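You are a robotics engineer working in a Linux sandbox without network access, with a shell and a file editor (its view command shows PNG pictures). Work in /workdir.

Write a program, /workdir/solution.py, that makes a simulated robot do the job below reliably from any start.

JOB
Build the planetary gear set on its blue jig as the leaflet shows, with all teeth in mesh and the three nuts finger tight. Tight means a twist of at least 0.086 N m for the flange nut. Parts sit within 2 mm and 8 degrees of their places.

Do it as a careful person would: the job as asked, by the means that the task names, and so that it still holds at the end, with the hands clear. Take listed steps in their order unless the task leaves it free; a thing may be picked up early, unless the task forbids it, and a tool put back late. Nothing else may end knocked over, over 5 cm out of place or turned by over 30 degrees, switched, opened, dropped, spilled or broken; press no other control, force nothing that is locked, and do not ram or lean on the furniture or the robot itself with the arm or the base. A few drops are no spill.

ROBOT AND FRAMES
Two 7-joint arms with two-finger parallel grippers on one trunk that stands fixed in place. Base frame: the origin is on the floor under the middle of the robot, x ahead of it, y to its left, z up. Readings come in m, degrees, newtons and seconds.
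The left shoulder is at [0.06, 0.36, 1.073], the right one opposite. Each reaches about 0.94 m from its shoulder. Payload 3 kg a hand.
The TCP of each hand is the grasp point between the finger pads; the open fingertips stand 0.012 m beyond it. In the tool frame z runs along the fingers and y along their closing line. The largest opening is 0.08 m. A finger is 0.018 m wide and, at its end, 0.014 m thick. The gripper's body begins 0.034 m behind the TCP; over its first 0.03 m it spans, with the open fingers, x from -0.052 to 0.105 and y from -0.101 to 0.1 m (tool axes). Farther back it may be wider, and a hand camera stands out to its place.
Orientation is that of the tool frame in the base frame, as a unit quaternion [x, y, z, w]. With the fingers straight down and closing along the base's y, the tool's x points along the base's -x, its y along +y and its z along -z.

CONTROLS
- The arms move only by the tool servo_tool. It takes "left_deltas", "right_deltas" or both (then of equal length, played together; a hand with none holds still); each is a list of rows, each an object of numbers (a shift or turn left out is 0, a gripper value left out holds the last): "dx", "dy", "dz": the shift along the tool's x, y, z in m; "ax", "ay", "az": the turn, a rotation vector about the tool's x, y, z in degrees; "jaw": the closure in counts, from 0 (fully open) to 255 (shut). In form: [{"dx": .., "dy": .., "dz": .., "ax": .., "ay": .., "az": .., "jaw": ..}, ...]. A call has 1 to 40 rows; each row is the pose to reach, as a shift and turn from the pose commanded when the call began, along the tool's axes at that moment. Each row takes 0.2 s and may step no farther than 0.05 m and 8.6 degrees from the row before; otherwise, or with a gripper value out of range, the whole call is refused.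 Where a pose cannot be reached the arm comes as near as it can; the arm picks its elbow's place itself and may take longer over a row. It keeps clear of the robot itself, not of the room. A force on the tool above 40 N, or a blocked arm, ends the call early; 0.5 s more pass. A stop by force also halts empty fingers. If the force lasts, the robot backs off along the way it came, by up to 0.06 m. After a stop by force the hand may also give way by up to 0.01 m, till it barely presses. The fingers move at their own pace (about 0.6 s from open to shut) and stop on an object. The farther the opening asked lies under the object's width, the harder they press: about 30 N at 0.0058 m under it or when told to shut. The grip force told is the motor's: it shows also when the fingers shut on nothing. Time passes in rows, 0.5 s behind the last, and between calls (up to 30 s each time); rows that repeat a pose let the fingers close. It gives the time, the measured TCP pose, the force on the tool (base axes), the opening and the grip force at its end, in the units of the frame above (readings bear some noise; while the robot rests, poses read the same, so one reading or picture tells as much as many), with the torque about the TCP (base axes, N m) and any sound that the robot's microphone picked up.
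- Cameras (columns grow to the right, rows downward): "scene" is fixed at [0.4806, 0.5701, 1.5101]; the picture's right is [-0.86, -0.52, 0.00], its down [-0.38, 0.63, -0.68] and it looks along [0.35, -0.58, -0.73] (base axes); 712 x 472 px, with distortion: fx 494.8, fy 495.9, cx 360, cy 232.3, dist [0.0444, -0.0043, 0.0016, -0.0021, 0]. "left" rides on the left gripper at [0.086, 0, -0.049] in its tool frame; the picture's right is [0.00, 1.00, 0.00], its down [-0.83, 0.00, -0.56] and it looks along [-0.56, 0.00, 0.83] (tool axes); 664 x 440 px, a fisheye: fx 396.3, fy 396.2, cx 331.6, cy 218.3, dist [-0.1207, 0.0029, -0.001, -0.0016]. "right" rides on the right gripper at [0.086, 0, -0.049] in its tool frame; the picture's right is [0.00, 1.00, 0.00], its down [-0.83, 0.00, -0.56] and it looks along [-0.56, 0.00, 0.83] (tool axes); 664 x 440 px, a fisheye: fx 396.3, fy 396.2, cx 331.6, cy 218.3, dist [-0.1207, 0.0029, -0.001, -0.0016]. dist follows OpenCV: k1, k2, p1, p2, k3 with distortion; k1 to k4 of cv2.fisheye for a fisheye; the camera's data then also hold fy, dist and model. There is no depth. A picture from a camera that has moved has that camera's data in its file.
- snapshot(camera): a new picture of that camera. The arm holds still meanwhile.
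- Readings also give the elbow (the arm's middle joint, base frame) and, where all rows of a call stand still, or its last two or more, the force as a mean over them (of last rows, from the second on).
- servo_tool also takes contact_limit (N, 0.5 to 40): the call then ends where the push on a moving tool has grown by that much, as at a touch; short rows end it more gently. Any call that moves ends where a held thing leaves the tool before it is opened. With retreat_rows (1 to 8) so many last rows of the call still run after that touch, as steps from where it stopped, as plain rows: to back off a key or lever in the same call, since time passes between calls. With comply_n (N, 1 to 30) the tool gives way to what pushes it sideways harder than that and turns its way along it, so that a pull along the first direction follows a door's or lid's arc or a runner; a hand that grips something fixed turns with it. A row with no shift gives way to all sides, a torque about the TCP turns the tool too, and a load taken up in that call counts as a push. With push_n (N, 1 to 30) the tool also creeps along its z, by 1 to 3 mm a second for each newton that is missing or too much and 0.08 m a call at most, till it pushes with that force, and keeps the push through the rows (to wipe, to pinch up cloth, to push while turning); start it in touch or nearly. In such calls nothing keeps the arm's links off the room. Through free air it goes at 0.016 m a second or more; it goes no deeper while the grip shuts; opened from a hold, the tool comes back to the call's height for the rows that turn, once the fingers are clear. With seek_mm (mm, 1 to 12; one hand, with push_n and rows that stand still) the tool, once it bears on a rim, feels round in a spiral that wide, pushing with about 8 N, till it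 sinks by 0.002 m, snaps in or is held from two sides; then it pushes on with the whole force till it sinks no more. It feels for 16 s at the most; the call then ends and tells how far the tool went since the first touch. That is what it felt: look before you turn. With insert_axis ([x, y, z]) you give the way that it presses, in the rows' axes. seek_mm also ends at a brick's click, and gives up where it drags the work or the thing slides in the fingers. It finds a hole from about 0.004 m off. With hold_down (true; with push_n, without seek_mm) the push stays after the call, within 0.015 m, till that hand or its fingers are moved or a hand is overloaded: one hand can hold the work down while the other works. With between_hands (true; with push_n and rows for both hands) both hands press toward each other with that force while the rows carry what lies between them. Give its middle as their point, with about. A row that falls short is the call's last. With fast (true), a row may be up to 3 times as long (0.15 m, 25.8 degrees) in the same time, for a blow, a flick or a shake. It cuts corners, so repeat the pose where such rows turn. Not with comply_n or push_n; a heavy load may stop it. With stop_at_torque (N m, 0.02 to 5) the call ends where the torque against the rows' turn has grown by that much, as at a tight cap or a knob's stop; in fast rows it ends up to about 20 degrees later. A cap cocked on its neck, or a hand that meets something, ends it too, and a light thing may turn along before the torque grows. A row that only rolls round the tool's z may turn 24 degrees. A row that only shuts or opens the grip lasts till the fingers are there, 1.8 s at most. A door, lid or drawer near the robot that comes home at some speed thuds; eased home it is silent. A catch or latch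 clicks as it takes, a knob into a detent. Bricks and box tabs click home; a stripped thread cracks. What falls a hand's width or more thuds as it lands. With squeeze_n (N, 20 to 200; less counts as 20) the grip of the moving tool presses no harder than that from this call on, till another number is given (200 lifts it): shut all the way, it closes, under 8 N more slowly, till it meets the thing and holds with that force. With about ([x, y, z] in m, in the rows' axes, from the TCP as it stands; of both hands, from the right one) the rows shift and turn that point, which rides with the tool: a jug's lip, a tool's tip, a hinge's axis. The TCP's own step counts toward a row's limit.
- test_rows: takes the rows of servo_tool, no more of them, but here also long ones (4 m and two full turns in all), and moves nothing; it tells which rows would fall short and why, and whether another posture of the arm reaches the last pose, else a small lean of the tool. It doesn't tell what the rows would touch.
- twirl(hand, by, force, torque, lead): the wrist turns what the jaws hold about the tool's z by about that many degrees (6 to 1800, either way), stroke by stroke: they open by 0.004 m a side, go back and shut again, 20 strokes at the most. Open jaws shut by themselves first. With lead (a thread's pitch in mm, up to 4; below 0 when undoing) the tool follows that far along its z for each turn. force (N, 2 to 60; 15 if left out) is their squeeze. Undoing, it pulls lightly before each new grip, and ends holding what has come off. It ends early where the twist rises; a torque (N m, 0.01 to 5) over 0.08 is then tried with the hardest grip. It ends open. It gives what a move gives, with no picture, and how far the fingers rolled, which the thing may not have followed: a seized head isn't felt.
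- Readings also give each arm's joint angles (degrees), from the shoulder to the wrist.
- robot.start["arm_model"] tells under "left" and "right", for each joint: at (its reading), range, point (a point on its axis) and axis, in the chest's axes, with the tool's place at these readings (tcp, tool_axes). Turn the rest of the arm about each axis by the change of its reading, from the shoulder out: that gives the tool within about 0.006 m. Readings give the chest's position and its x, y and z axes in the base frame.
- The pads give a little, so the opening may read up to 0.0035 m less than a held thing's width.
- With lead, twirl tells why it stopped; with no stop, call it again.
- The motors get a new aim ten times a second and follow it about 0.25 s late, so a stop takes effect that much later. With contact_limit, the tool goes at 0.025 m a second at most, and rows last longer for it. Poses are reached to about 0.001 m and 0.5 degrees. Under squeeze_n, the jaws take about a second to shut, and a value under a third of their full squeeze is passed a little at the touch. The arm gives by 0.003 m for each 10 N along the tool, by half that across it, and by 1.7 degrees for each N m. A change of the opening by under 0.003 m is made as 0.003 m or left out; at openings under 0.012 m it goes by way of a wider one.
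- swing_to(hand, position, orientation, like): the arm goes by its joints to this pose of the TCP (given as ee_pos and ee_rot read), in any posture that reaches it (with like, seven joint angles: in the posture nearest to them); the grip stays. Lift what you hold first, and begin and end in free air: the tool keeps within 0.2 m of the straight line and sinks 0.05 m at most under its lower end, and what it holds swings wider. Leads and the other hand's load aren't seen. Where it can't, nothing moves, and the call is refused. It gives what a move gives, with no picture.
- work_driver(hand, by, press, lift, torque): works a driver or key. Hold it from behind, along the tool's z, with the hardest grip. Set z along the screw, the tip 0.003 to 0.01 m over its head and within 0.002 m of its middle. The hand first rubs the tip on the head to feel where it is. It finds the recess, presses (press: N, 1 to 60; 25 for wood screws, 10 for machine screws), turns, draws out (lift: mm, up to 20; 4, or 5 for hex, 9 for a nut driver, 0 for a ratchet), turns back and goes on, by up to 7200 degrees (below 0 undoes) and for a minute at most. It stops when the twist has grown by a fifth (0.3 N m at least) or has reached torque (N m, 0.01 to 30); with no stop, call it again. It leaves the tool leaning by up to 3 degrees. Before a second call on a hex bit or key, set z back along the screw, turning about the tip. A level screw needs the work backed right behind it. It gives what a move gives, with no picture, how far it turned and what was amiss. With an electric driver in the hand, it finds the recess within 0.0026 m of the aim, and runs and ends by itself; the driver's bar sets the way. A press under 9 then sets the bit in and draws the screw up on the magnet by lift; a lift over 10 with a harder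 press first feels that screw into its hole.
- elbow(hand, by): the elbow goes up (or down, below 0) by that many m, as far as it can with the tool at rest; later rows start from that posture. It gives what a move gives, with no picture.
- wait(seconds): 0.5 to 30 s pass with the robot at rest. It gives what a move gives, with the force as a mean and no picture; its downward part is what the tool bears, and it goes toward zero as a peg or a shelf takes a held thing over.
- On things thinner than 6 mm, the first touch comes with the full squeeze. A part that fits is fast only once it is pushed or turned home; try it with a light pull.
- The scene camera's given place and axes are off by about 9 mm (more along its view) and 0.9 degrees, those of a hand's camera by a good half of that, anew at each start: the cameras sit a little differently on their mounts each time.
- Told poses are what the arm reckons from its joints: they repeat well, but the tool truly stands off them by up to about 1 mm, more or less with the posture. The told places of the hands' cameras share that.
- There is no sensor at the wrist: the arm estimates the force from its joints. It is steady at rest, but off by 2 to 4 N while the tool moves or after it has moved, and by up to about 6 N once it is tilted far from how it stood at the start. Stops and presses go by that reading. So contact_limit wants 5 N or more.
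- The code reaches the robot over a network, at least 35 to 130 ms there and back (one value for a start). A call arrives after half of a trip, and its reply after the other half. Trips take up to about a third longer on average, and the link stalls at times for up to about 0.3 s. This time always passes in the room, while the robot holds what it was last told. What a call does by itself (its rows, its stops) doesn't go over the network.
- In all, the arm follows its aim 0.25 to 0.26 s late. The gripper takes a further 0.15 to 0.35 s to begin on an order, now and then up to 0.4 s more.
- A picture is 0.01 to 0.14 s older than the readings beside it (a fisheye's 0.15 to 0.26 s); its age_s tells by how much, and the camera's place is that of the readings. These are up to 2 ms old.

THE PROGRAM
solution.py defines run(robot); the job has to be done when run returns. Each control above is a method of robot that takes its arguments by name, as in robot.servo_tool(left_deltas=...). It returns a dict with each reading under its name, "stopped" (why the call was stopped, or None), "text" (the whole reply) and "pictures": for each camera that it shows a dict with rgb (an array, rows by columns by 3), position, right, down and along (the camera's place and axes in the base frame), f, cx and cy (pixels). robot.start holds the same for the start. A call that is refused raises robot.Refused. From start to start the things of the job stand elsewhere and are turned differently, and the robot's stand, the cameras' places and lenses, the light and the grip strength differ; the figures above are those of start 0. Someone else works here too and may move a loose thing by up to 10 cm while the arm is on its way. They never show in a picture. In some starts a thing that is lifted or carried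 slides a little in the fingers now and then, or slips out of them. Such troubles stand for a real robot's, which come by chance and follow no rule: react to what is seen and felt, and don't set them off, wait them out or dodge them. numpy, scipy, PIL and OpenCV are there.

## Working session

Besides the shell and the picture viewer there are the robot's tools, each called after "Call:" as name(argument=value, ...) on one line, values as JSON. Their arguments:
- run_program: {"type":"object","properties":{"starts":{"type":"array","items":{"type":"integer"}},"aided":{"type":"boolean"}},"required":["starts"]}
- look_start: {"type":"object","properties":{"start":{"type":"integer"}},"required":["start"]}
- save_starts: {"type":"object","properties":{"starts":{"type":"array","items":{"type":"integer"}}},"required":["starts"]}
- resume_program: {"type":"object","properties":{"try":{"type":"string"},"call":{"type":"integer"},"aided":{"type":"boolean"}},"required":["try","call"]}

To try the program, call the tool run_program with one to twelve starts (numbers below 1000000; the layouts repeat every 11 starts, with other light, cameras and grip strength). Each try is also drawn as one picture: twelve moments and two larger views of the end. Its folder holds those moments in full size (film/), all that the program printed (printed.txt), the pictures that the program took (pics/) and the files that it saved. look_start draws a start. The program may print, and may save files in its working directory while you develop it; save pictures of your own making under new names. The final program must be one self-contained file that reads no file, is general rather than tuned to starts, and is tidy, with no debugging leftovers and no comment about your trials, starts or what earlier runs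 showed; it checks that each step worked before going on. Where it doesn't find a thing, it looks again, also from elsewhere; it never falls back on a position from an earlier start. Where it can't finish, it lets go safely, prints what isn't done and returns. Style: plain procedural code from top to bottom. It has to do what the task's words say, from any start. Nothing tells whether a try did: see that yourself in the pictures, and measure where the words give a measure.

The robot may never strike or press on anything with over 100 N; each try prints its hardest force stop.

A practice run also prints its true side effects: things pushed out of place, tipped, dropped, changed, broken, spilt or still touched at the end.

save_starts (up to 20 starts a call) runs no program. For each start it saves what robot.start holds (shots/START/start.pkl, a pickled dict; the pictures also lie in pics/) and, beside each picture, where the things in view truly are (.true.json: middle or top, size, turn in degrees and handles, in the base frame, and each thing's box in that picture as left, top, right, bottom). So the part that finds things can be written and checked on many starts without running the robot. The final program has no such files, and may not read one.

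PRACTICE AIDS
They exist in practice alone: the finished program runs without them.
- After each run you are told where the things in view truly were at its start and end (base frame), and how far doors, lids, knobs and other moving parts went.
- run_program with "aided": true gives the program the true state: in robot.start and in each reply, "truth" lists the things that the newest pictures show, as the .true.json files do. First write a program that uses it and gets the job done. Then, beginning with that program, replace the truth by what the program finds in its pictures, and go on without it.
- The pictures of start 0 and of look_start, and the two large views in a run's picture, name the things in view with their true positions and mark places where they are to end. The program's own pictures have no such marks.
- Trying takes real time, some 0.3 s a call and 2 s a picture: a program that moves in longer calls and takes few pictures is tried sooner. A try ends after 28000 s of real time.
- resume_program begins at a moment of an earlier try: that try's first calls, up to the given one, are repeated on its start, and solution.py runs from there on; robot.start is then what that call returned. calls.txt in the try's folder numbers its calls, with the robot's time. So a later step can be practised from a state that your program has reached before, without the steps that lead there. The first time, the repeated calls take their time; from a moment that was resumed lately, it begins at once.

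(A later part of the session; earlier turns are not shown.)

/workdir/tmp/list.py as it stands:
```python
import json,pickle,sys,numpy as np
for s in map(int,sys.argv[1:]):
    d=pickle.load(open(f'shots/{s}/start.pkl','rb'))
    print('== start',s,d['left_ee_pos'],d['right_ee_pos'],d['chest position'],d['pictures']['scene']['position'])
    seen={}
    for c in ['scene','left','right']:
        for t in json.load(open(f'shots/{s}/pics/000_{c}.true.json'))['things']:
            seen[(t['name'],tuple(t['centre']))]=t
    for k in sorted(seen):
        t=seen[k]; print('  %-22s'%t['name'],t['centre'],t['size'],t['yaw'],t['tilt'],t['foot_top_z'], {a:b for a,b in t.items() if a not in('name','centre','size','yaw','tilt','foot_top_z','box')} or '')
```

View /workdir/tmp/sc1.png

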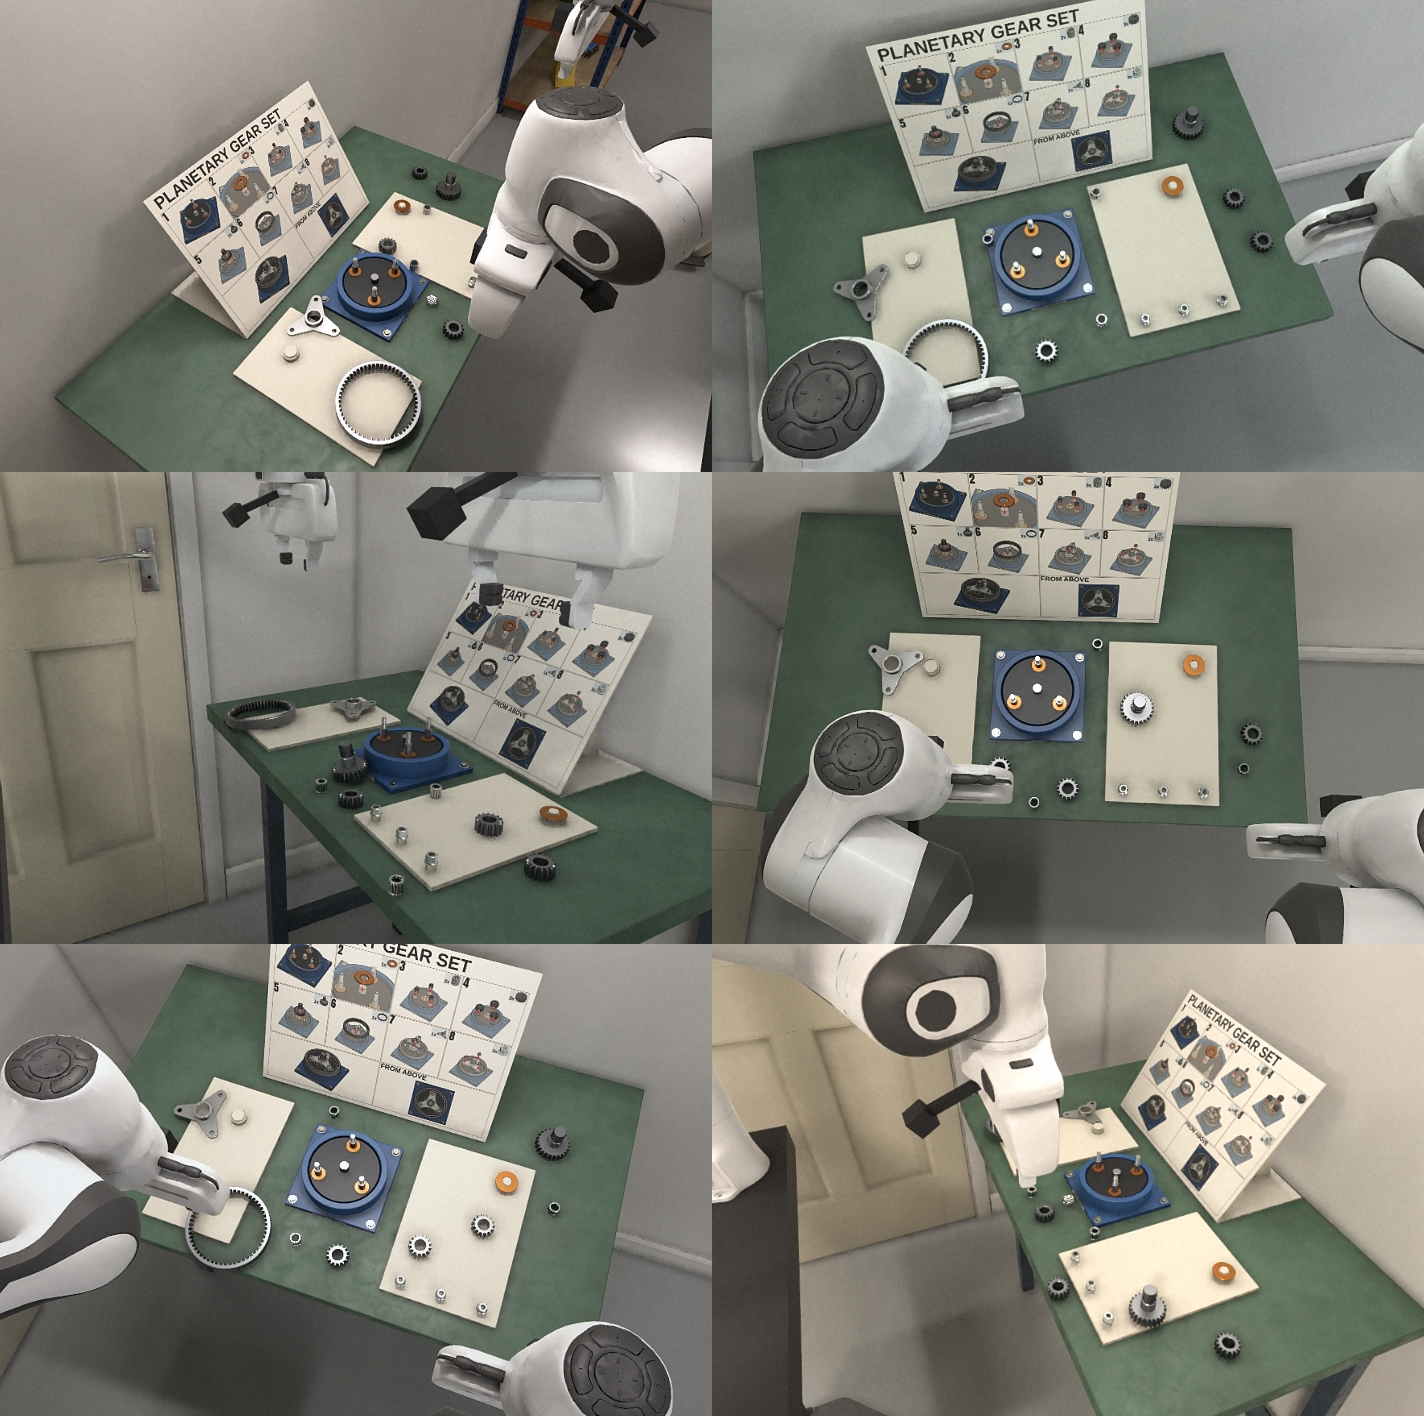

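View /workdir/tmp/sc2.png

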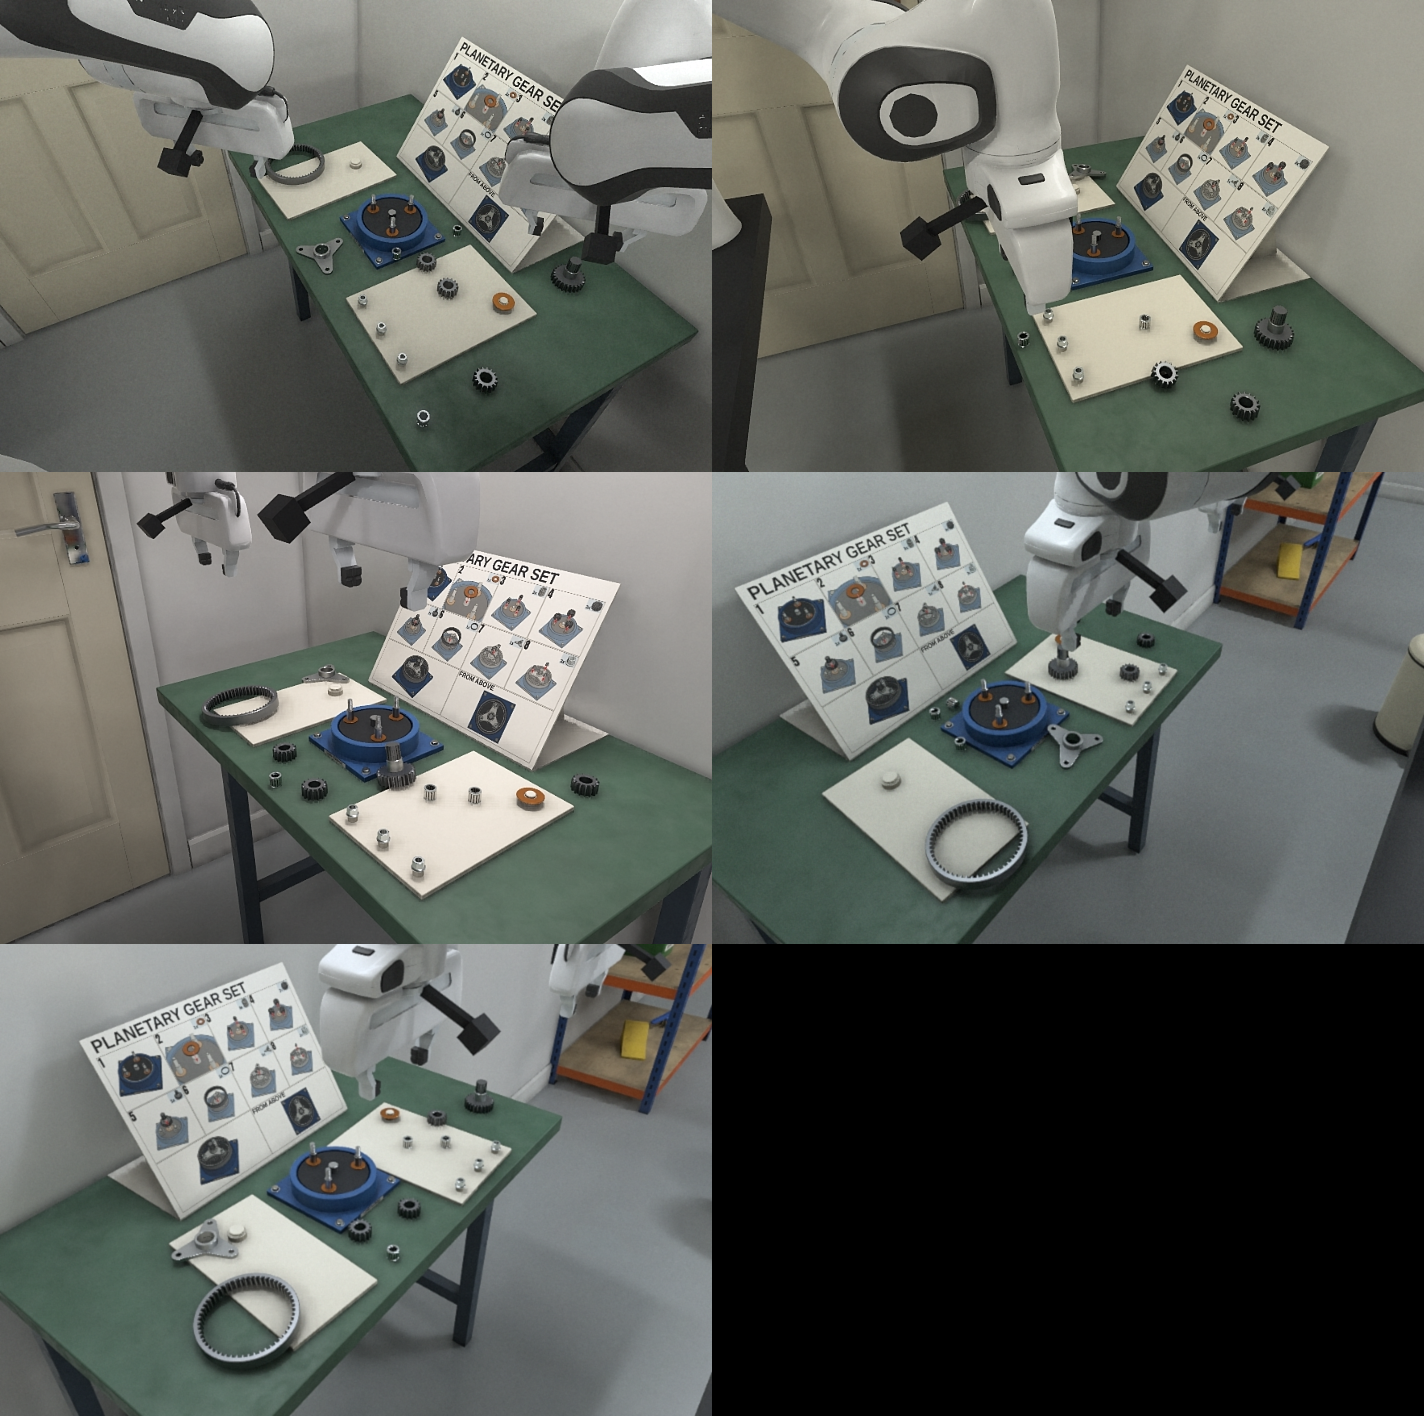

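```bash
cd /workdir; mkdir -p dev; cat > dev/base0.py <<'E'
import numpy as np, cv2, pickle, os, time
from scipy.spatial.transform import Rotation as Rot
DOWN=np.diag([-1.,1,-1])
def Rz(d): return Rot.from_euler('z',d,degrees=True).as_matrix()
def Ry(d): return Rot.from_euler('y',d,degrees=True).as_matrix()
def Rx(d): return Rot.from_euler('x',d,degrees=True).as_matrix()
S={}
def note(r):
    S['last']={**S.get('last',{}),**r}; return r
def pose(h):
    r=S['last']; return np.array(r[h+'_ee_pos']),Rot.from_quat(r[h+'_ee_rot']).as_matrix()
def move(h,p,R=None,jaw=None,step=0.04,astep=8,hold=0,**kw):
    p0,R0=pose(h)
    if R is None: R=R0
    d=R0.T@(np.array(p)-p0); a=Rot.from_matrix(R0.T@R).as_rotvec(degrees=True)
    n=int(max(1,np.ceil(np.linalg.norm(d)/step),np.ceil(np.linalg.norm(a)/astep)))
    n=min(n,40-hold)
    rows=[]
    for i in list(range(1,n+1))+[n]*hold:
        row=dict(zip(['dx','dy','dz','ax','ay','az'],map(float,np.r_[d,a]*i/n)))
        if jaw is not None: row['jaw']=jaw
        rows.append(row)
    return note(S['robot'].servo_tool(**{h+'_deltas':rows},**kw))
def snap(h,name):
    r=note(S['robot'].snapshot(camera=h))
    pickle.dump(r,open(name+'.pkl','wb'))
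    return r
E
cat dev/base0.py > solution.py; cat >> solution.py <<'E'
def run(robot):
    S['robot']=robot; note(robot.start)
    print(os.getcwd()); print([a for a in dir(robot) if not a.startswith('_')])
    print(robot.start.get('truth'))
    r=move('left',[0.78,0.08,1.0],Ry(-28)@DOWN); print(r['text']); print(r.keys(), r['pictures'].keys())
    r=snap('left','a0'); print(r['text']); print(r.keys())
    for i,(y,z,x) in enumerate([(0.17,1.03,0.88),(0.0,1.03,0.88),(0.0,0.95,0.85),(0.17,0.95,0.85)]):
        r=move('left',[x,y,z],Ry(-28)@DOWN); print(r['text'])
        snap('left','l%d'%i)
    r=move('left',[0.75,0.08,0.88],DOWN); print(r['text'])
    snap('left','j0')
    r=move('left',[0.75,0.08,0.85],DOWN); print(r['text'])
    snap('left','j1')
    r=move('left',[0.82,0.174,0.83],DOWN); print(r['text'])
    snap('left','p1')
    r=move('left',[0.64,0.256,0.83],DOWN); print(r['text'])
    snap('left','r1')
    r=move('left',[0.62,0.02,0.81],DOWN); print(r['text'])
    snap('left','n1')
    r=move('left',[0.55,0.3,1.0],DOWN)
    r=move('right',[0.80,-0.22,0.83],DOWN); print(r['text'])
    snap('right','s1')
E
```

```text
(no output)
```

Call:
run_program(starts=[0], aided=true)

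```text
start 0: the program ran to its end; ended at 23 s after 23 calls; force stops 0; side effects: none; picture: runs/002_start0/film.png
truly, at the start (base frame, m): bronze thrust washer middle [0.825, -0.164, 0.759], turned -89.0 degrees; needle bearing middle [0.655, 0.025, 0.749], turned 90.0 degrees; planet gear middle [0.792, -0.042, 0.757], turned -41.0 degrees; needle bearing middle [0.722, -0.026, 0.757], turned 132.0 degrees; planet gear middle [0.593, 0.063, 0.749], turned 160.0 degrees; needle bearing middle [0.772, -0.184, 0.757], turned -25.0 degrees; planet gear middle [0.848, -0.296, 0.749], turned 58.0 degrees; sun gear middle [0.762, -0.277, 0.769], turned 130.0 degrees; ring gear middle [0.638, 0.256, 0.757], turned 11.0 degrees; three-armed plate middle [0.823, 0.174, 0.758], turned -149.0 degrees; flange nut middle [0.605, -0.049, 0.763], turned -89.0 degrees; flange nut middle [0.606, -0.115, 0.763], turned -89.0 degrees; flange nut middle [0.607, -0.181, 0.763], turned -89.0 degrees; parts board middle [0.735, 0.26, 0.751], turned -90.0 degrees; parts board middle [0.726, -0.113, 0.751], turned -89.0 degrees
truly, at the end (base frame, m): bronze thrust washer middle [0.825, -0.164, 0.759], turned -89.0 degrees; needle bearing middle [0.655, 0.025, 0.749], turned 90.0 degrees; planet gear middle [0.792, -0.042, 0.757], turned -41.0 degrees; needle bearing middle [0.722, -0.026, 0.757], turned 132.0 degrees; planet gear middle [0.593, 0.063, 0.749], turned 160.0 degrees; needle bearing middle [0.772, -0.184, 0.757], turned -25.0 degrees; planet gear middle [0.848, -0.296, 0.749], turned 58.0 degrees; sun gear middle [0.672, -0.293, 0.769], turned 131.0 degrees; ring gear middle [0.638, 0.256, 0.757], turned 11.0 degrees; three-armed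 plate middle [0.823, 0.174, 0.758], turned -149.0 degrees; flange nut middle [0.605, -0.049, 0.763], turned -89.0 degrees; flange nut middle [0.606, -0.115, 0.763], turned -89.0 degrees; flange nut middle [0.607, -0.181, 0.763], turned -89.0 degrees; parts board middle [0.726, -0.113, 0.751], turned -89.0 degrees; parts board middle [0.735, 0.26, 0.751], turned -90.0 degrees; leaflet middle [0.996, 0.065, 0.873], turned -90.0 degrees
ight_elbow: [0.13, -0.3569, 1.3919]
left joints allow a turn about the tool's z of: [240.0, -110.0]
chest position: [0.0004, -0.0, 1.073]
chest axes: [[1.0, 0.0001, -0.0002], [-0.0001, 1.0, -0.0002], [0.0002, 0.0002, 1.0]]
clock: 15.4
left_ee_pos: [0.6396, 0.2559, 0.831]
left_ee_rot: [0.001, 1.0, -0.002, 0.002]
left_ft_force: [0.7, -0.6, 0.0]
left_moment: [0.16, 0.02, 0.13]
left_finger_gap: 0.08
left_grasp_force: 0.1
left_joint angles: [10.1, 27.9, 0.0, 118.9, 0.2, 33.1, 9.9]
left_elbow: [0.277, 0.3209, 1.314]
right_ee_pos: [0.599, -0.3355, 1.094]
right_ee_rot: [0.0, 1.0, 0.0, -0.001]
right_ft_force: [-1.3, -0.1, -1.0]
right_moment: [0.09, -0.33, 0.0]
right_finger_gap: 0.08
right_grasp_force: 0.1
right_joint angles: [3.5, -2.3, -1.0, 117.8, 0.0, 64.6, 2.7]
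right_elbow: [0.129, -0.3569, 1.392]
left joints allow a turn about the tool's z of: [250.0, -140.0]
chest position: [0.0003, -0.0002, 1.073]
chest axes: [[1.0, 0.0001, -0.0001], [-0.0001, 1.0, 0.0], [0.0001, 0.0, 1.0]]
clock: 17.3
left_ee_pos: [0.621, 0.0189, 0.8083]
left_ee_rot: [0.0, 1.0, 0.003, -0.003]
left_ft_force: [-1.0, 0.2, 0.0]
left_moment: [0.09, -0.2, 0.13]
left_finger_gap: 0.08
left_grasp_force: 0.0
left_joint angles: [29.2, 39.7, 2.3, 101.5, -2.4, 39.2, 32.8]
left_elbow: [0.2901, 0.2279, 1.264]
right_ee_pos: [0.599, -0.3359, 1.0942]
right_ee_rot: [0.001, 1.0, 0.0, 0.0]
right_ft_force: [-1.6, -0.1, 0.6]
right_moment: [0.06, -0.33, 0.01]
right_finger_gap: 0.08
right_grasp_force: 0.0
right_joint angles: [3.5, -2.3, -1.0, 117.8, 0.0, 64.5, 2.6]
right_elbow: [0.129, -0.3569, 1.392]
left joints allow a turn about the tool's z of: [270.0, -120.0]
chest position: [0.0002, -0.0003, 1.073]
chest axes: [[1.0, -0.0002, 0.0], [0.0002, 1.0, 0.0001], [0.0, -0.0001, 1.0]]
clock: 22.8
left_ee_pos: [0.5488, 0.3004, 1.0]
left_ee_rot: [0.001, 1.0, 0.002, 0.0]
left_ft_force: [0.0, 0.0, -0.4]
left_moment: [0.32, -0.09, 0.01]
left_finger_gap: 0.08
left_grasp_force: 0.1
left_joint angles: [11.7, -4.2, -4.7, 134.8, -0.7, 49.4, 7.4]
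left_elbow: [0.1191, 0.355, 1.3939]
right_ee_pos: [0.8, -0.2207, 0.8314]
right_ee_rot: [0.0, 1.0, 0.0, 0.0]
right_ft_force: [-1.1, -0.7, -1.1]
right_moment: [0.09, -0.22, 0.09]
right_finger_gap: 0.08
right_grasp_force: 0.1
right_joint angles: [9.7, 53.9, 1.4, 71.4, -1.3, 54.8, 11.3]
right_elbow: [0.3592, -0.307, 1.1931]
right joints allow a turn about the tool's z of: [120.0, -240.0]
chest position: [0.0002, -0.0002, 1.073]
chest axes: [[1.0, 0.0, 0.0], [0.0, 1.0, 0.0], [0.0, 0.0, 1.0]]
```

```bash
cd /workdir; ls runs; ls -R runs/002_start0 | head -90; head -c 1500 runs/002_start0/printed.txt; grep -n "dict_keys" runs/002_start0/printed.txt; cat runs/002_start0/calls.txt | cut -c1-200
```

```text
002_start0
runs/002_start0:
a0.pkl
calls.txt
film
film.png
j0.pkl
j1.pkl
l0.pkl
l1.pkl
l2.pkl
l3.pkl
n1.pkl
p1.pkl
pics
printed.txt
r1.pkl
s1.pkl
solution.py

runs/002_start0/film:
00_0s.png
01_0s.png
02_6s.png
03_6s.png
04_12s.png
05_12s.png
06_17s.png
07_17s.png
08_23s.png
09_23s.png
10_23s.png
11_23s.png

runs/002_start0/pics:
000_left.json
000_left.png
000_right.json
000_right.png
000_scene.json
000_scene.png
002_left.json
002_left.png
004_left.json
004_left.png
007_left.json
007_left.png
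009_left.json
009_left.png
011_left.json
011_left.png
014_left.json
014_left.png
016_left.json
016_left.png
018_left.json
018_left.png
020_left.json
020_left.png
023_left.json
023_left.png
027_right.json
027_right.png
/workdir/runs/002_start0
['Refused', 'start']
[{'name': 'bronze thrust washer', 'centre': [0.825, -0.164, 0.759], 'size': [0.038, 0.038, 0.002], 'yaw': -89.0, 'tilt': 0, 'foot_top_z': [0.758, 0.76]}, {'name': 'needle bearing', 'centre': [0.655, 0.025, 0.749], 'size': [0.018, 0.018, 0.018], 'yaw': 90.0, 'tilt': 90, 'foot_top_z': [0.736, 0.761]}, {'name': 'planet gear', 'centre': [0.792, -0.042, 0.757], 'size': [0.037, 0.037, 0.018], 'yaw': -41.0, 'tilt': 0, 'foot_top_z': [0.748, 0.766]}, {'name': 'needle bearing', 'centre': [0.722, -0.026, 0.757], 'size': [0.018, 0.018, 0.018], 'yaw': 132.0, 'tilt': 0, 'foot_top_z': [0.748, 0.766]}, {'name': 'planet gear', 'centre': [0.593, 0.063, 0.749], 'size': [0.037, 0.037, 0.018], 'yaw': 160.0, 'tilt': 0, 'foot_top_z': [0.74, 0.758]}, {'name': 'needle bearing', 'centre': [0.772, -0.184, 0.757], 'size': [0.018, 0.018, 0.018], 'yaw': -25.0, 'tilt': 0, 'foot_top_z': [0.748, 0.766]}, {'name': 'planet gear', 'centre': [0.848, -0.296, 0.749], 'size': [0.037, 0.037, 0.018], 'yaw': 58.0, 'tilt': 0, 'foot_top_z': [0.74, 0.758]}, {'name': 'sun gear', 'centre': [0.762, -0.277, 0.769], 'size': [0.058, 0.058, 0.058], 'yaw': 130.0, 'tilt': 0, 'foot_top_z': [0.74, 0.798]}, {'name': 'ring gear', 'centre': [0.638, 0.256, 0.757], 'size': [0.138, 0.138, 0.018], 'yaw': 11.0, 'tilt': 0, 'foot_top_z': [0.748, 0.766]}, {'name': 'three-armed plate', 'centre': [0.823, 0.174, 0.758], 'size': [0.096, 0.086, 0.017], 'yaw': -149.0, 'tilt': 2, 'foot_top_z': [0.748, 0.24:dict_keys(['stopped', 'text', 'clock', 'left_ee_pos', 'left_ee_rot', 'left_ft_force',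 'left_moment', 'left_finger_gap', 'left_grasp_force', 'left_joint angles', 'left_elbow', 'right_ee_pos', 'right_ee_rot', 'right_ft_force', 'right_moment', 'right_finger_gap', 'right_grasp_force', 'right_joint angles', 'right_elbow', "left joints allow a turn about the tool's z of", 'chest position', 'chest axes', 'truth', 'pictures']) dict_keys([])
26:dict_keys(['stopped', 'text', 'taken', 'truth', 'pictures'])
1 2.3 s servo_tool
2 2.4 s snapshot
3 3.7 s servo_tool
4 3.8 s snapshot
5 6.2 s servo_tool
6 6.2 s snapshot
7 8.3 s servo_tool
8 8.4 s snapshot
9 10.1 s servo_tool
10 10.1 s snapshot
11 11.6 s servo_tool
12 11.6 s snapshot
13 12.4 s servo_tool
14 12.4 s snapshot
15 13.7 s servo_tool
16 13.8 s snapshot
17 15.4 s servo_tool
18 15.4 s snapshot
19 17.3 s servo_tool
20 17.3 s snapshot
21 19.7 s servo_tool
22 22.8 s servo_tool
23 22.9 s snapshot
```

```bash
cd /workdir; sed -n 25p runs/002_start0/printed.txt; cat > dev/mont.py <<'E'
import sys,cv2,numpy as np,pickle
def load(f):
    if f.endswith('.pkl'):
        d=pickle.load(open(f,'rb'))
        if 'pictures' in d: d=list(d['pictures'].values())[0]
        return d['rgb'][...,::-1].copy()
    return cv2.imread(f)
if __name__=='__main__':
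    out=sys.argv[1]; cols=int(sys.argv[2]); sc=float(sys.argv[3]); rot=sys.argv[4]=='r'
    ims=[load(f) for f in sys.argv[5:]]
    h,w=ims[0].shape[:2]
    ims=[cv2.resize(i[::-1,::-1] if rot else i,(int(w*sc),int(h*sc)),interpolation=cv2.INTER_CUBIC if sc>1 else cv2.INTER_AREA) for i in ims]
    while len(ims)%cols: ims.append(ims[0]*0)
    cv2.imwrite(out,np.vstack([np.hstack(ims[i:i+cols]) for i in range(0,len(ims),cols)]))
E
cd runs/002_start0; python3 ../../dev/mont.py ../../tmp/a.png 2 1.3 r l0.pkl l1.pkl l3.pkl l2.pkl;  python3 ../../dev/mont.py ../../tmp/b.png 2 1.2 n j0.pkl j1.pkl p1.pkl r1.pkl n1.pkl s1.pkl
```

```text
taken
```

View /workdir/tmp/a.png

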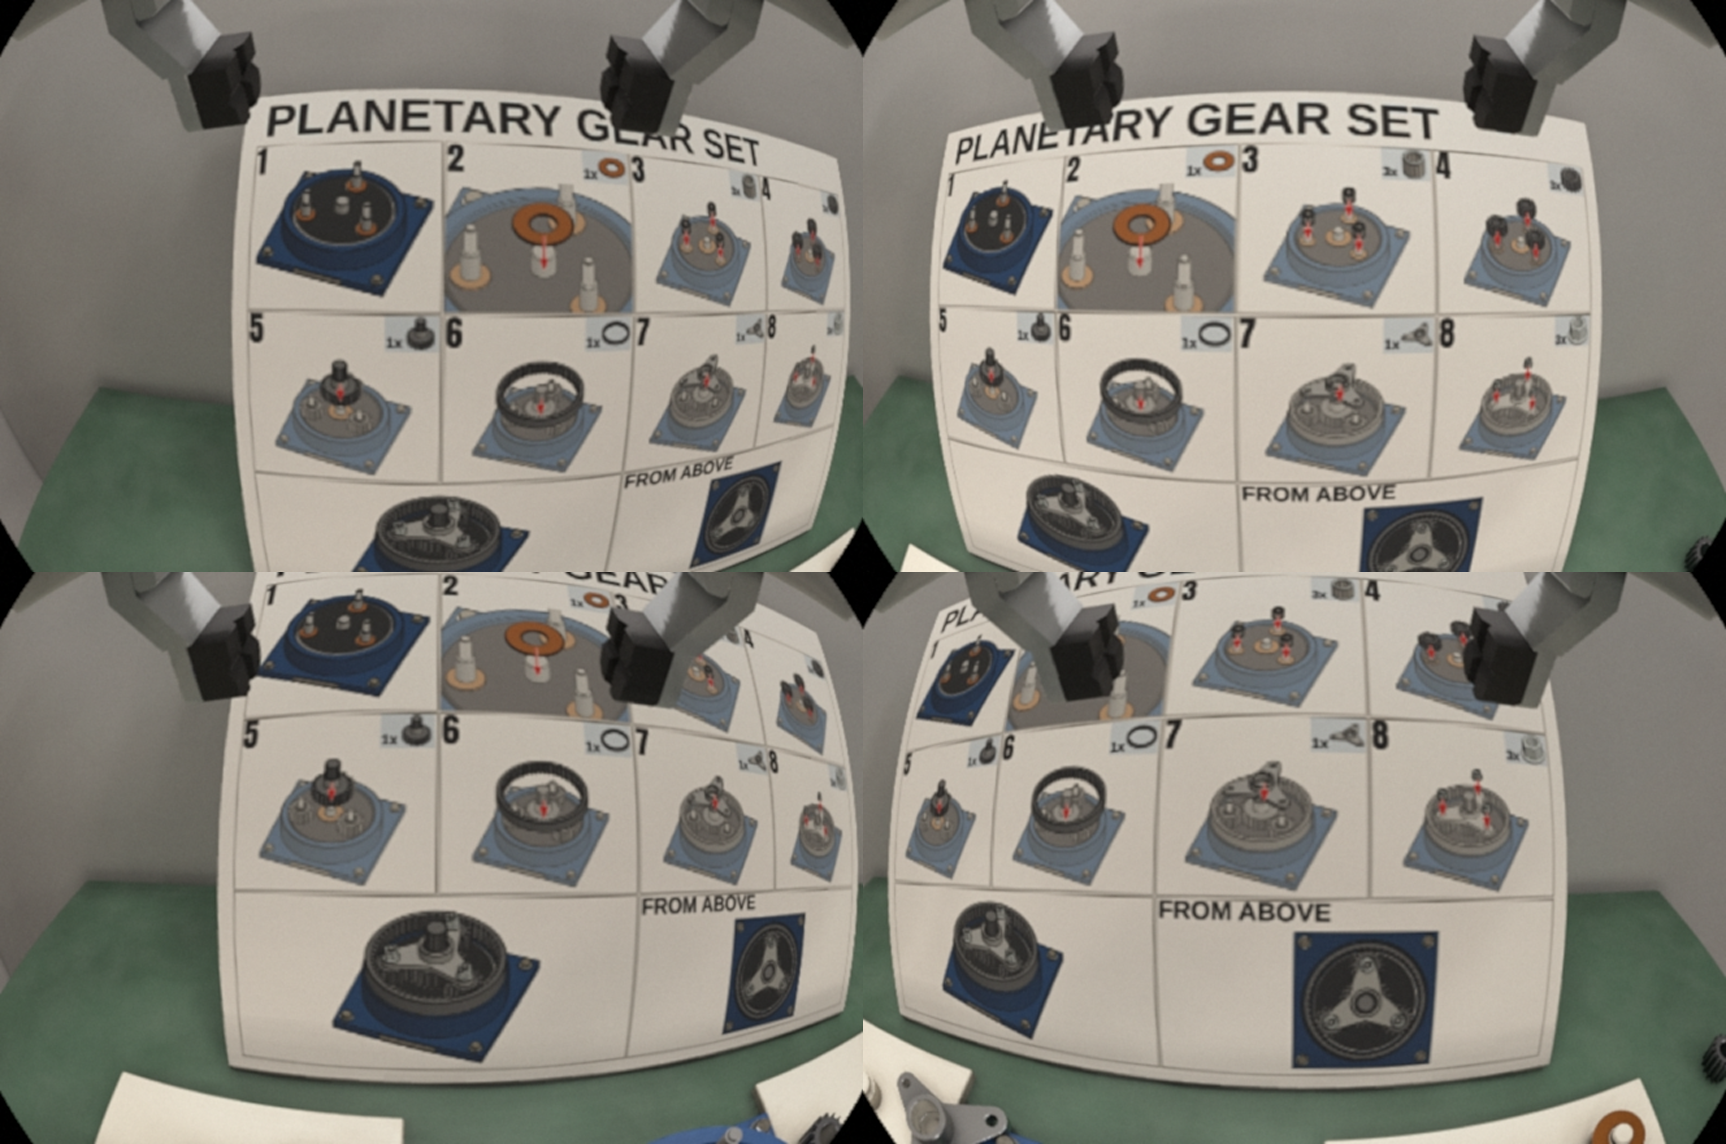

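View /workdir/tmp/b.png

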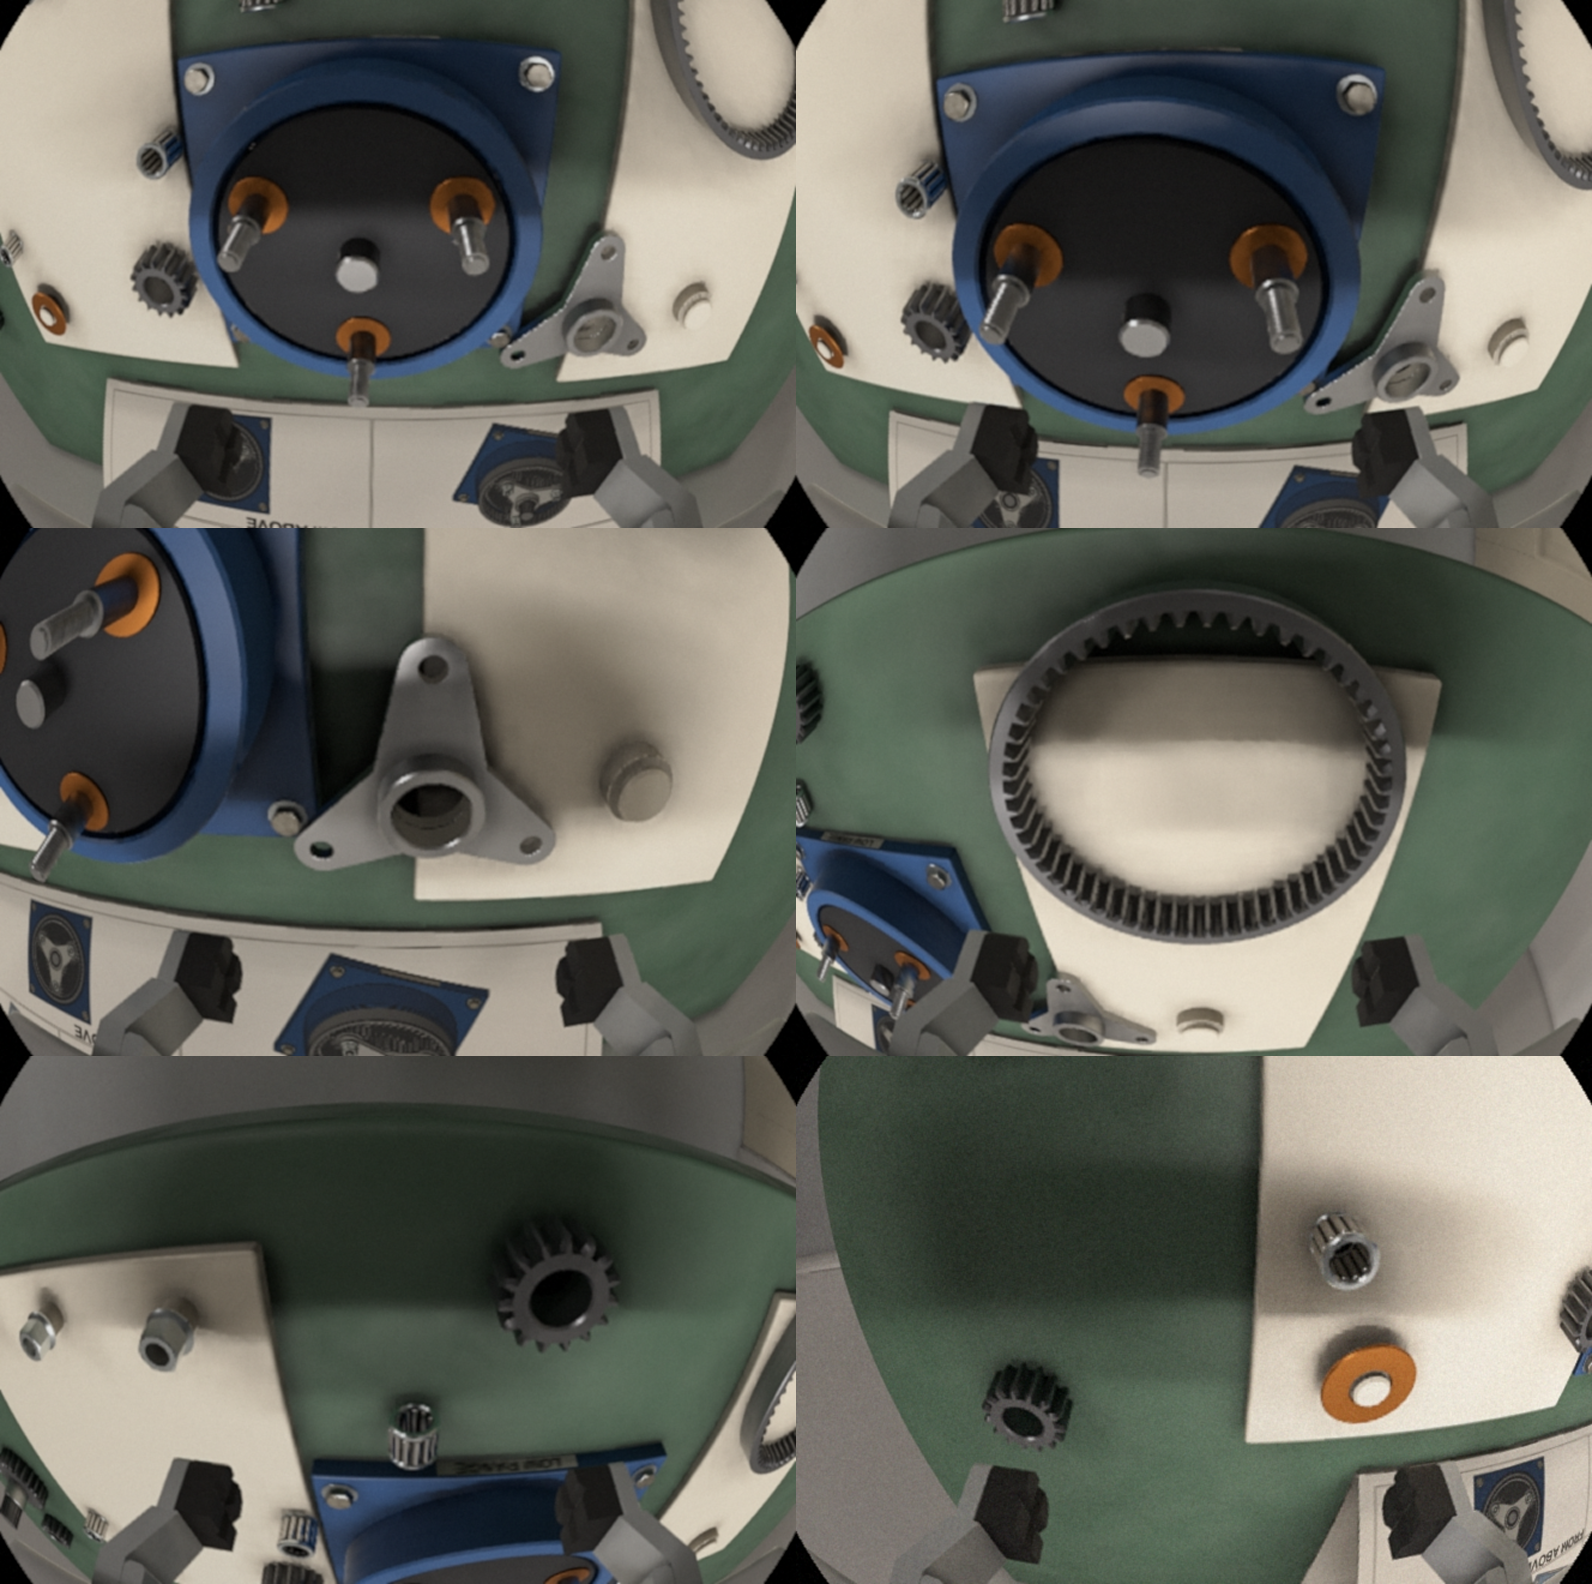

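```bash
cd /workdir
cat > dev/cam.py <<'E'
import numpy as np, cv2, pickle
def camR(p):
    R=np.c_[p['right'],p['down'],p['along']]; u,_,v=np.linalg.svd(R); return u@v
def project(p,P):
    Q=(np.asarray(P,float)-p['position'])@camR(p)
    k=p['dist']
    if p['model']=='fisheye':
        r=np.hypot(Q[...,0],Q[...,1])+1e-12; t=np.arctan2(r,Q[...,2]); t2=t*t
        s=t*(1+t2*(k[0]+t2*(k[1]+t2*(k[2]+t2*k[3]))))/r
        x,y=Q[...,0]*s,Q[...,1]*s
    else:
        a,b=Q[...,0]/Q[...,2],Q[...,1]/Q[...,2]; r2=a*a+b*b; s=1+r2*(k[0]+r2*(k[1]+r2*k[4]))
        x=a*s+2*k[2]*a*b+k[3]*(r2+2*a*a); y=b*s+k[2]*(r2+2*b*b)+2*k[3]*a*b
    return np.stack([p['cx']+p['f']*x,p['cy']+p['fy']*y],-1)
def ray(p,uv):
    uv=np.asarray(uv,float).reshape(-1,1,2); K=np.array([[p['f'],0,p['cx']],[0,p['fy'],p['cy']],[0,0,1]])
    n=(cv2.fisheye.undistortPoints(uv,K,np.array(p['dist'])) if p['model']=='fisheye' else cv2.undistortPoints(uv,K,np.array(p['dist']))).reshape(-1,2)
    d=np.c_[n,np.ones(len(n))]@camR(p).T
    return d/np.linalg.norm(d,axis=1,keepdims=True)
def onplane(p,uv,z):
    d=ray(p,uv); return p['position']+d*((z-p['position'][2])/d[:,2])[:,None]
def ortho(p,c,z,half,res):
    g=np.arange(-half,half+res/2,res); X,Y=np.meshgrid(c[0]-g,c[1]-g,indexing='ij')
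    uv=project(p,np.stack([X,Y,np.full_like(X,z)],-1)).astype(np.float32)
    return cv2.remap(p['rgb'],uv[...,0],uv[...,1],cv2.INTER_CUBIC)
def lp(f):
    d=pickle.load(open(f,'rb'))
    return list(d['pictures'].values())[0] if 'pictures' in d else d
E
cat > tmp/j.py <<'E'
import sys; sys.path.insert(0,'dev')
from cam import *
px={0:(374,277),1:(1037-712,251),2:(409,737-472),3:(1037-712,688-472),4:(344,1166-944),5:(1117-712,1172-944),6:(393,212),7:(1097-712,235),8:(375,719-472),9:(1004-712,701-472),10:(334,1165-944)}
for s in range(11):
    p=pickle.load(open(f'shots/{s}/start.pkl','rb'))['pictures']['scene']
    P=onplane(p,px[s],0.785)[0]
    print(s,P.round(3),'L %.3f R %.3f'%(np.hypot(P[0]-.06,P[1]-.36),np.hypot(P[0]-.06,P[1]+.36)))
p=lp('runs/002_start0/l0.pkl'); im=p['rgb'].astype(float)
im=(255*(im/255)**0.5).astype(np.uint8)
a=cv2.resize(np.hstack([im[325:430,120:220],im[325:430,450:550]]),None,fx=6,fy=6,interpolation=cv2.INTER_CUBIC)
cv2.imwrite('tmp/a.png',a[...,::-1])
E
python3 tmp/j.py; python3 -c "import torch" ; python3 -c "import mujoco"; pip list 2>/dev/null | head -50; which gcc g++ cc
```

```text
0 [0.746 0.079 0.785] L 0.742 R 0.815
1 [0.763 0.015 0.785] L 0.782 R 0.797
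2 [0.761 0.115 0.785] L 0.743 R 0.847
3 [0.77  0.018 0.785] L 0.788 R 0.804
4 [ 0.75  -0.     0.785] L 0.778 R 0.778
5 [0.754 0.022 0.785] L 0.772 R 0.793
6 [0.761 0.168 0.785] L 0.727 R 0.878
7 [0.763 0.015 0.785] L 0.783 R 0.797
8 [0.73  0.011 0.785] L 0.755 R 0.766
9 [0.787 0.086 0.785] L 0.777 R 0.852
10 [0.758 0.145 0.785] L 0.730 R 0.861Traceback (most recent call last):
  File "<string>", line 1, in <module>
    import torch
ModuleNotFoundError: No module named 'torch'
which: no gcc in (/usr/local/sbin:/usr/local/bin:/usr/sbin:/usr/bin:/sbin:/bin)
which: no g++ in (/usr/local/sbin:/usr/local/bin:/usr/sbin:/usr/bin:/sbin:/bin)
which: no cc in (/usr/local/sbin:/usr/local/bin:/usr/sbin:/usr/bin:/sbin:/bin)
```

View /workdir/tmp/a.png

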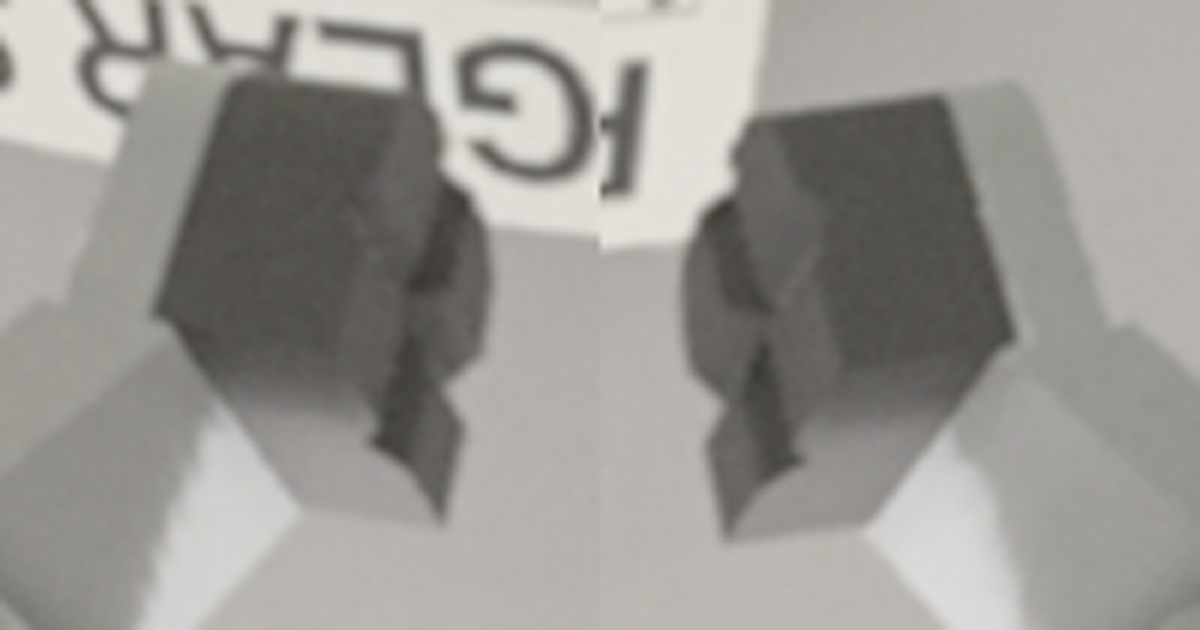

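```bash
cd /workdir; cat dev/base0.py > solution.py; cat >> solution.py <<'E'
def brief(h,tag,p=None):
    r=S['last']; q,R=pose(h)
    print(tag,'t',r['clock'],(q*1000).round(1) if p is None else ((q-p)*1000).round(1),Rot.from_matrix(R@DOWN.T).as_rotvec(degrees=True).round(2),r[h+'_ft_force'],r[h+'_moment'],r[h+'_joint angles'],r['stopped'],file=S['f'])
def run(robot):
    S['robot']=robot; note(robot.start); S['f']=f=open('log.txt','w')
    h='left'
    p=np.array([0.75,0.08,0.87])
    move(h,p,DOWN); brief(h,'arrive',p)
    for i in range(2):
        note(robot.wait(seconds=0.5)); brief(h,'wait',p)
    for i in range(3):
        move(h,p,DOWN); brief(h,'corr',p)
    for i in range(2):
        note(robot.servo_tool(left_deltas=[{'dx':0}])); brief(h,'zero',p)
    for ax in ['dx','dy','dz']:
        for s in [1]*4+[-1]*4:
            note(robot.servo_tool(left_deltas=[{ax:s*0.0003}])); brief(h,ax+str(s),p)
    for s in [1]*3+[-1]*3:
        note(robot.servo_tool(left_deltas=[{'az':s*0.3}])); brief(h,'az'+str(s),p)
    for tilt in (0,10,20):
      for x in (0.78,0.80,0.82,0.84,0.86,0.88):
        p0,R0=pose(h); R=Ry(-tilt)@DOWN
        d=R0.T@(np.array([x,0.015,0.81])-p0); a=Rot.from_matrix(R0.T@R).as_rotvec(degrees=True)
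        r=robot.test_rows(left_deltas=[dict(zip(['dx','dy','dz','ax','ay','az'],map(float,np.r_[d,a])))])
        print(tilt,x,{k:v for k,v in r.items() if k not in ('truth',)} if x==0.82 and tilt==0 else r['text'][:150],file=f)
    c=np.array([0.746,0.079,0.78]); k=0
    for yaw in (0,-60,-120,60):
        for tilt,d in ((0,0.09),(20,0.11)):
            R=Rz(yaw)@Ry(tilt)@DOWN
            cam=c-R@np.array([-0.56,0,0.83])*(0.07+d)
            move(h,cam-R@np.array([0.086,0,-0.049]),R,hold=1); brief(h,'view')
            snap(h,'j%d'%k); k+=1
    for name,c in (('r',[0.638,0.256,0.766]),('p',[0.823,0.174,0.76]),('g',[0.593,0.063,0.758]),('n',[0.605,-0.049,0.765]),('b',[0.722,-0.026,0.76])):
      k=0
      for yaw,tilt in ((0,0),(-70,0),(-20,25)):
            R=Rz(yaw)@Ry(tilt)@DOWN
            cam=np.array(c)-R@np.array([-0.56,0,0.83])*(0.16 if name=='r' else 0.15)
            move(h,cam-R@np.array([0.086,0,-0.049])+[0,0,0.01],R,hold=1); brief(h,'view')
            snap(h,name+'%d'%k); k+=1
    move(h,[0.55,0.35,1.0],DOWN); h='right'
    for name,c in (('w',[0.825,-0.164,0.76]),('s',[0.672,-0.293,0.77])):
      k=0
      for yaw,tilt in ((0,0),(70,0),(20,25)):
            R=Rz(yaw)@Ry(tilt)@DOWN
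            cam=np.array(c)-R@np.array([-0.56,0,0.83])*0.15
            move(h,cam-R@np.array([0.086,0,-0.049]),R,hold=1); brief(h,'view')
            snap(h,name+'%d'%k); k+=1
    f.close()
E
```

```text
(no output)
```

Call:
run_program(starts=[0], aided=true)

```text
start 0: the program ran to its end; ended at 99 s after 115 calls; force stops 0; side effects: none; picture: runs/003_start0/film.png
truly, at the start (base frame, m): bronze thrust washer middle [0.825, -0.164, 0.759], turned -89.0 degrees; needle bearing middle [0.655, 0.025, 0.749], turned 90.0 degrees; planet gear middle [0.792, -0.042, 0.757], turned -41.0 degrees; needle bearing middle [0.722, -0.026, 0.757], turned 132.0 degrees; planet gear middle [0.593, 0.063, 0.749], turned 160.0 degrees; needle bearing middle [0.772, -0.184, 0.757], turned -25.0 degrees; planet gear middle [0.848, -0.296, 0.749], turned 58.0 degrees; sun gear middle [0.762, -0.277, 0.769], turned 130.0 degrees; ring gear middle [0.638, 0.256, 0.757], turned 11.0 degrees; three-armed plate middle [0.823, 0.174, 0.758], turned -149.0 degrees; flange nut middle [0.605, -0.049, 0.763], turned -89.0 degrees; flange nut middle [0.606, -0.115, 0.763], turned -89.0 degrees; flange nut middle [0.607, -0.181, 0.763], turned -89.0 degrees; parts board middle [0.735, 0.26, 0.751], turned -90.0 degrees; parts board middle [0.726, -0.113, 0.751], turned -89.0 degrees
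truly, at the end (base frame, m): bronze thrust washer middle [0.825, -0.164, 0.759], turned -89.0 degrees; needle bearing middle [0.655, 0.025, 0.749], turned 90.0 degrees; planet gear middle [0.792, -0.042, 0.757], turned -41.0 degrees; needle bearing middle [0.722, -0.026, 0.757], turned 132.0 degrees; planet gear middle [0.593, 0.063, 0.749], turned 160.0 degrees; needle bearing middle [0.772, -0.184, 0.757], turned -25.0 degrees; planet gear middle [0.848, -0.296, 0.749], turned 58.0 degrees; sun gear middle [0.762, -0.277, 0.769], turned 130.0 degrees; ring gear middle [0.638, 0.256, 0.757], turned 11.0 degrees; three-armed plate middle [0.823, 0.174, 0.758], turned -149.0 degrees; flange nut middle [0.605, -0.049, 0.763], turned -89.0 degrees; flange nut middle [0.606, -0.115, 0.763], turned -89.0 degrees; flange nut middle [0.607, -0.181, 0.763], turned -89.0 degrees; parts board middle [0.726, -0.113, 0.751], turned -89.0 degrees; parts board middle [0.735, 0.26, 0.751], turned -90.0 degrees; leaflet middle [0.996, 0.065, 0.873], turned -90.0 degrees
```

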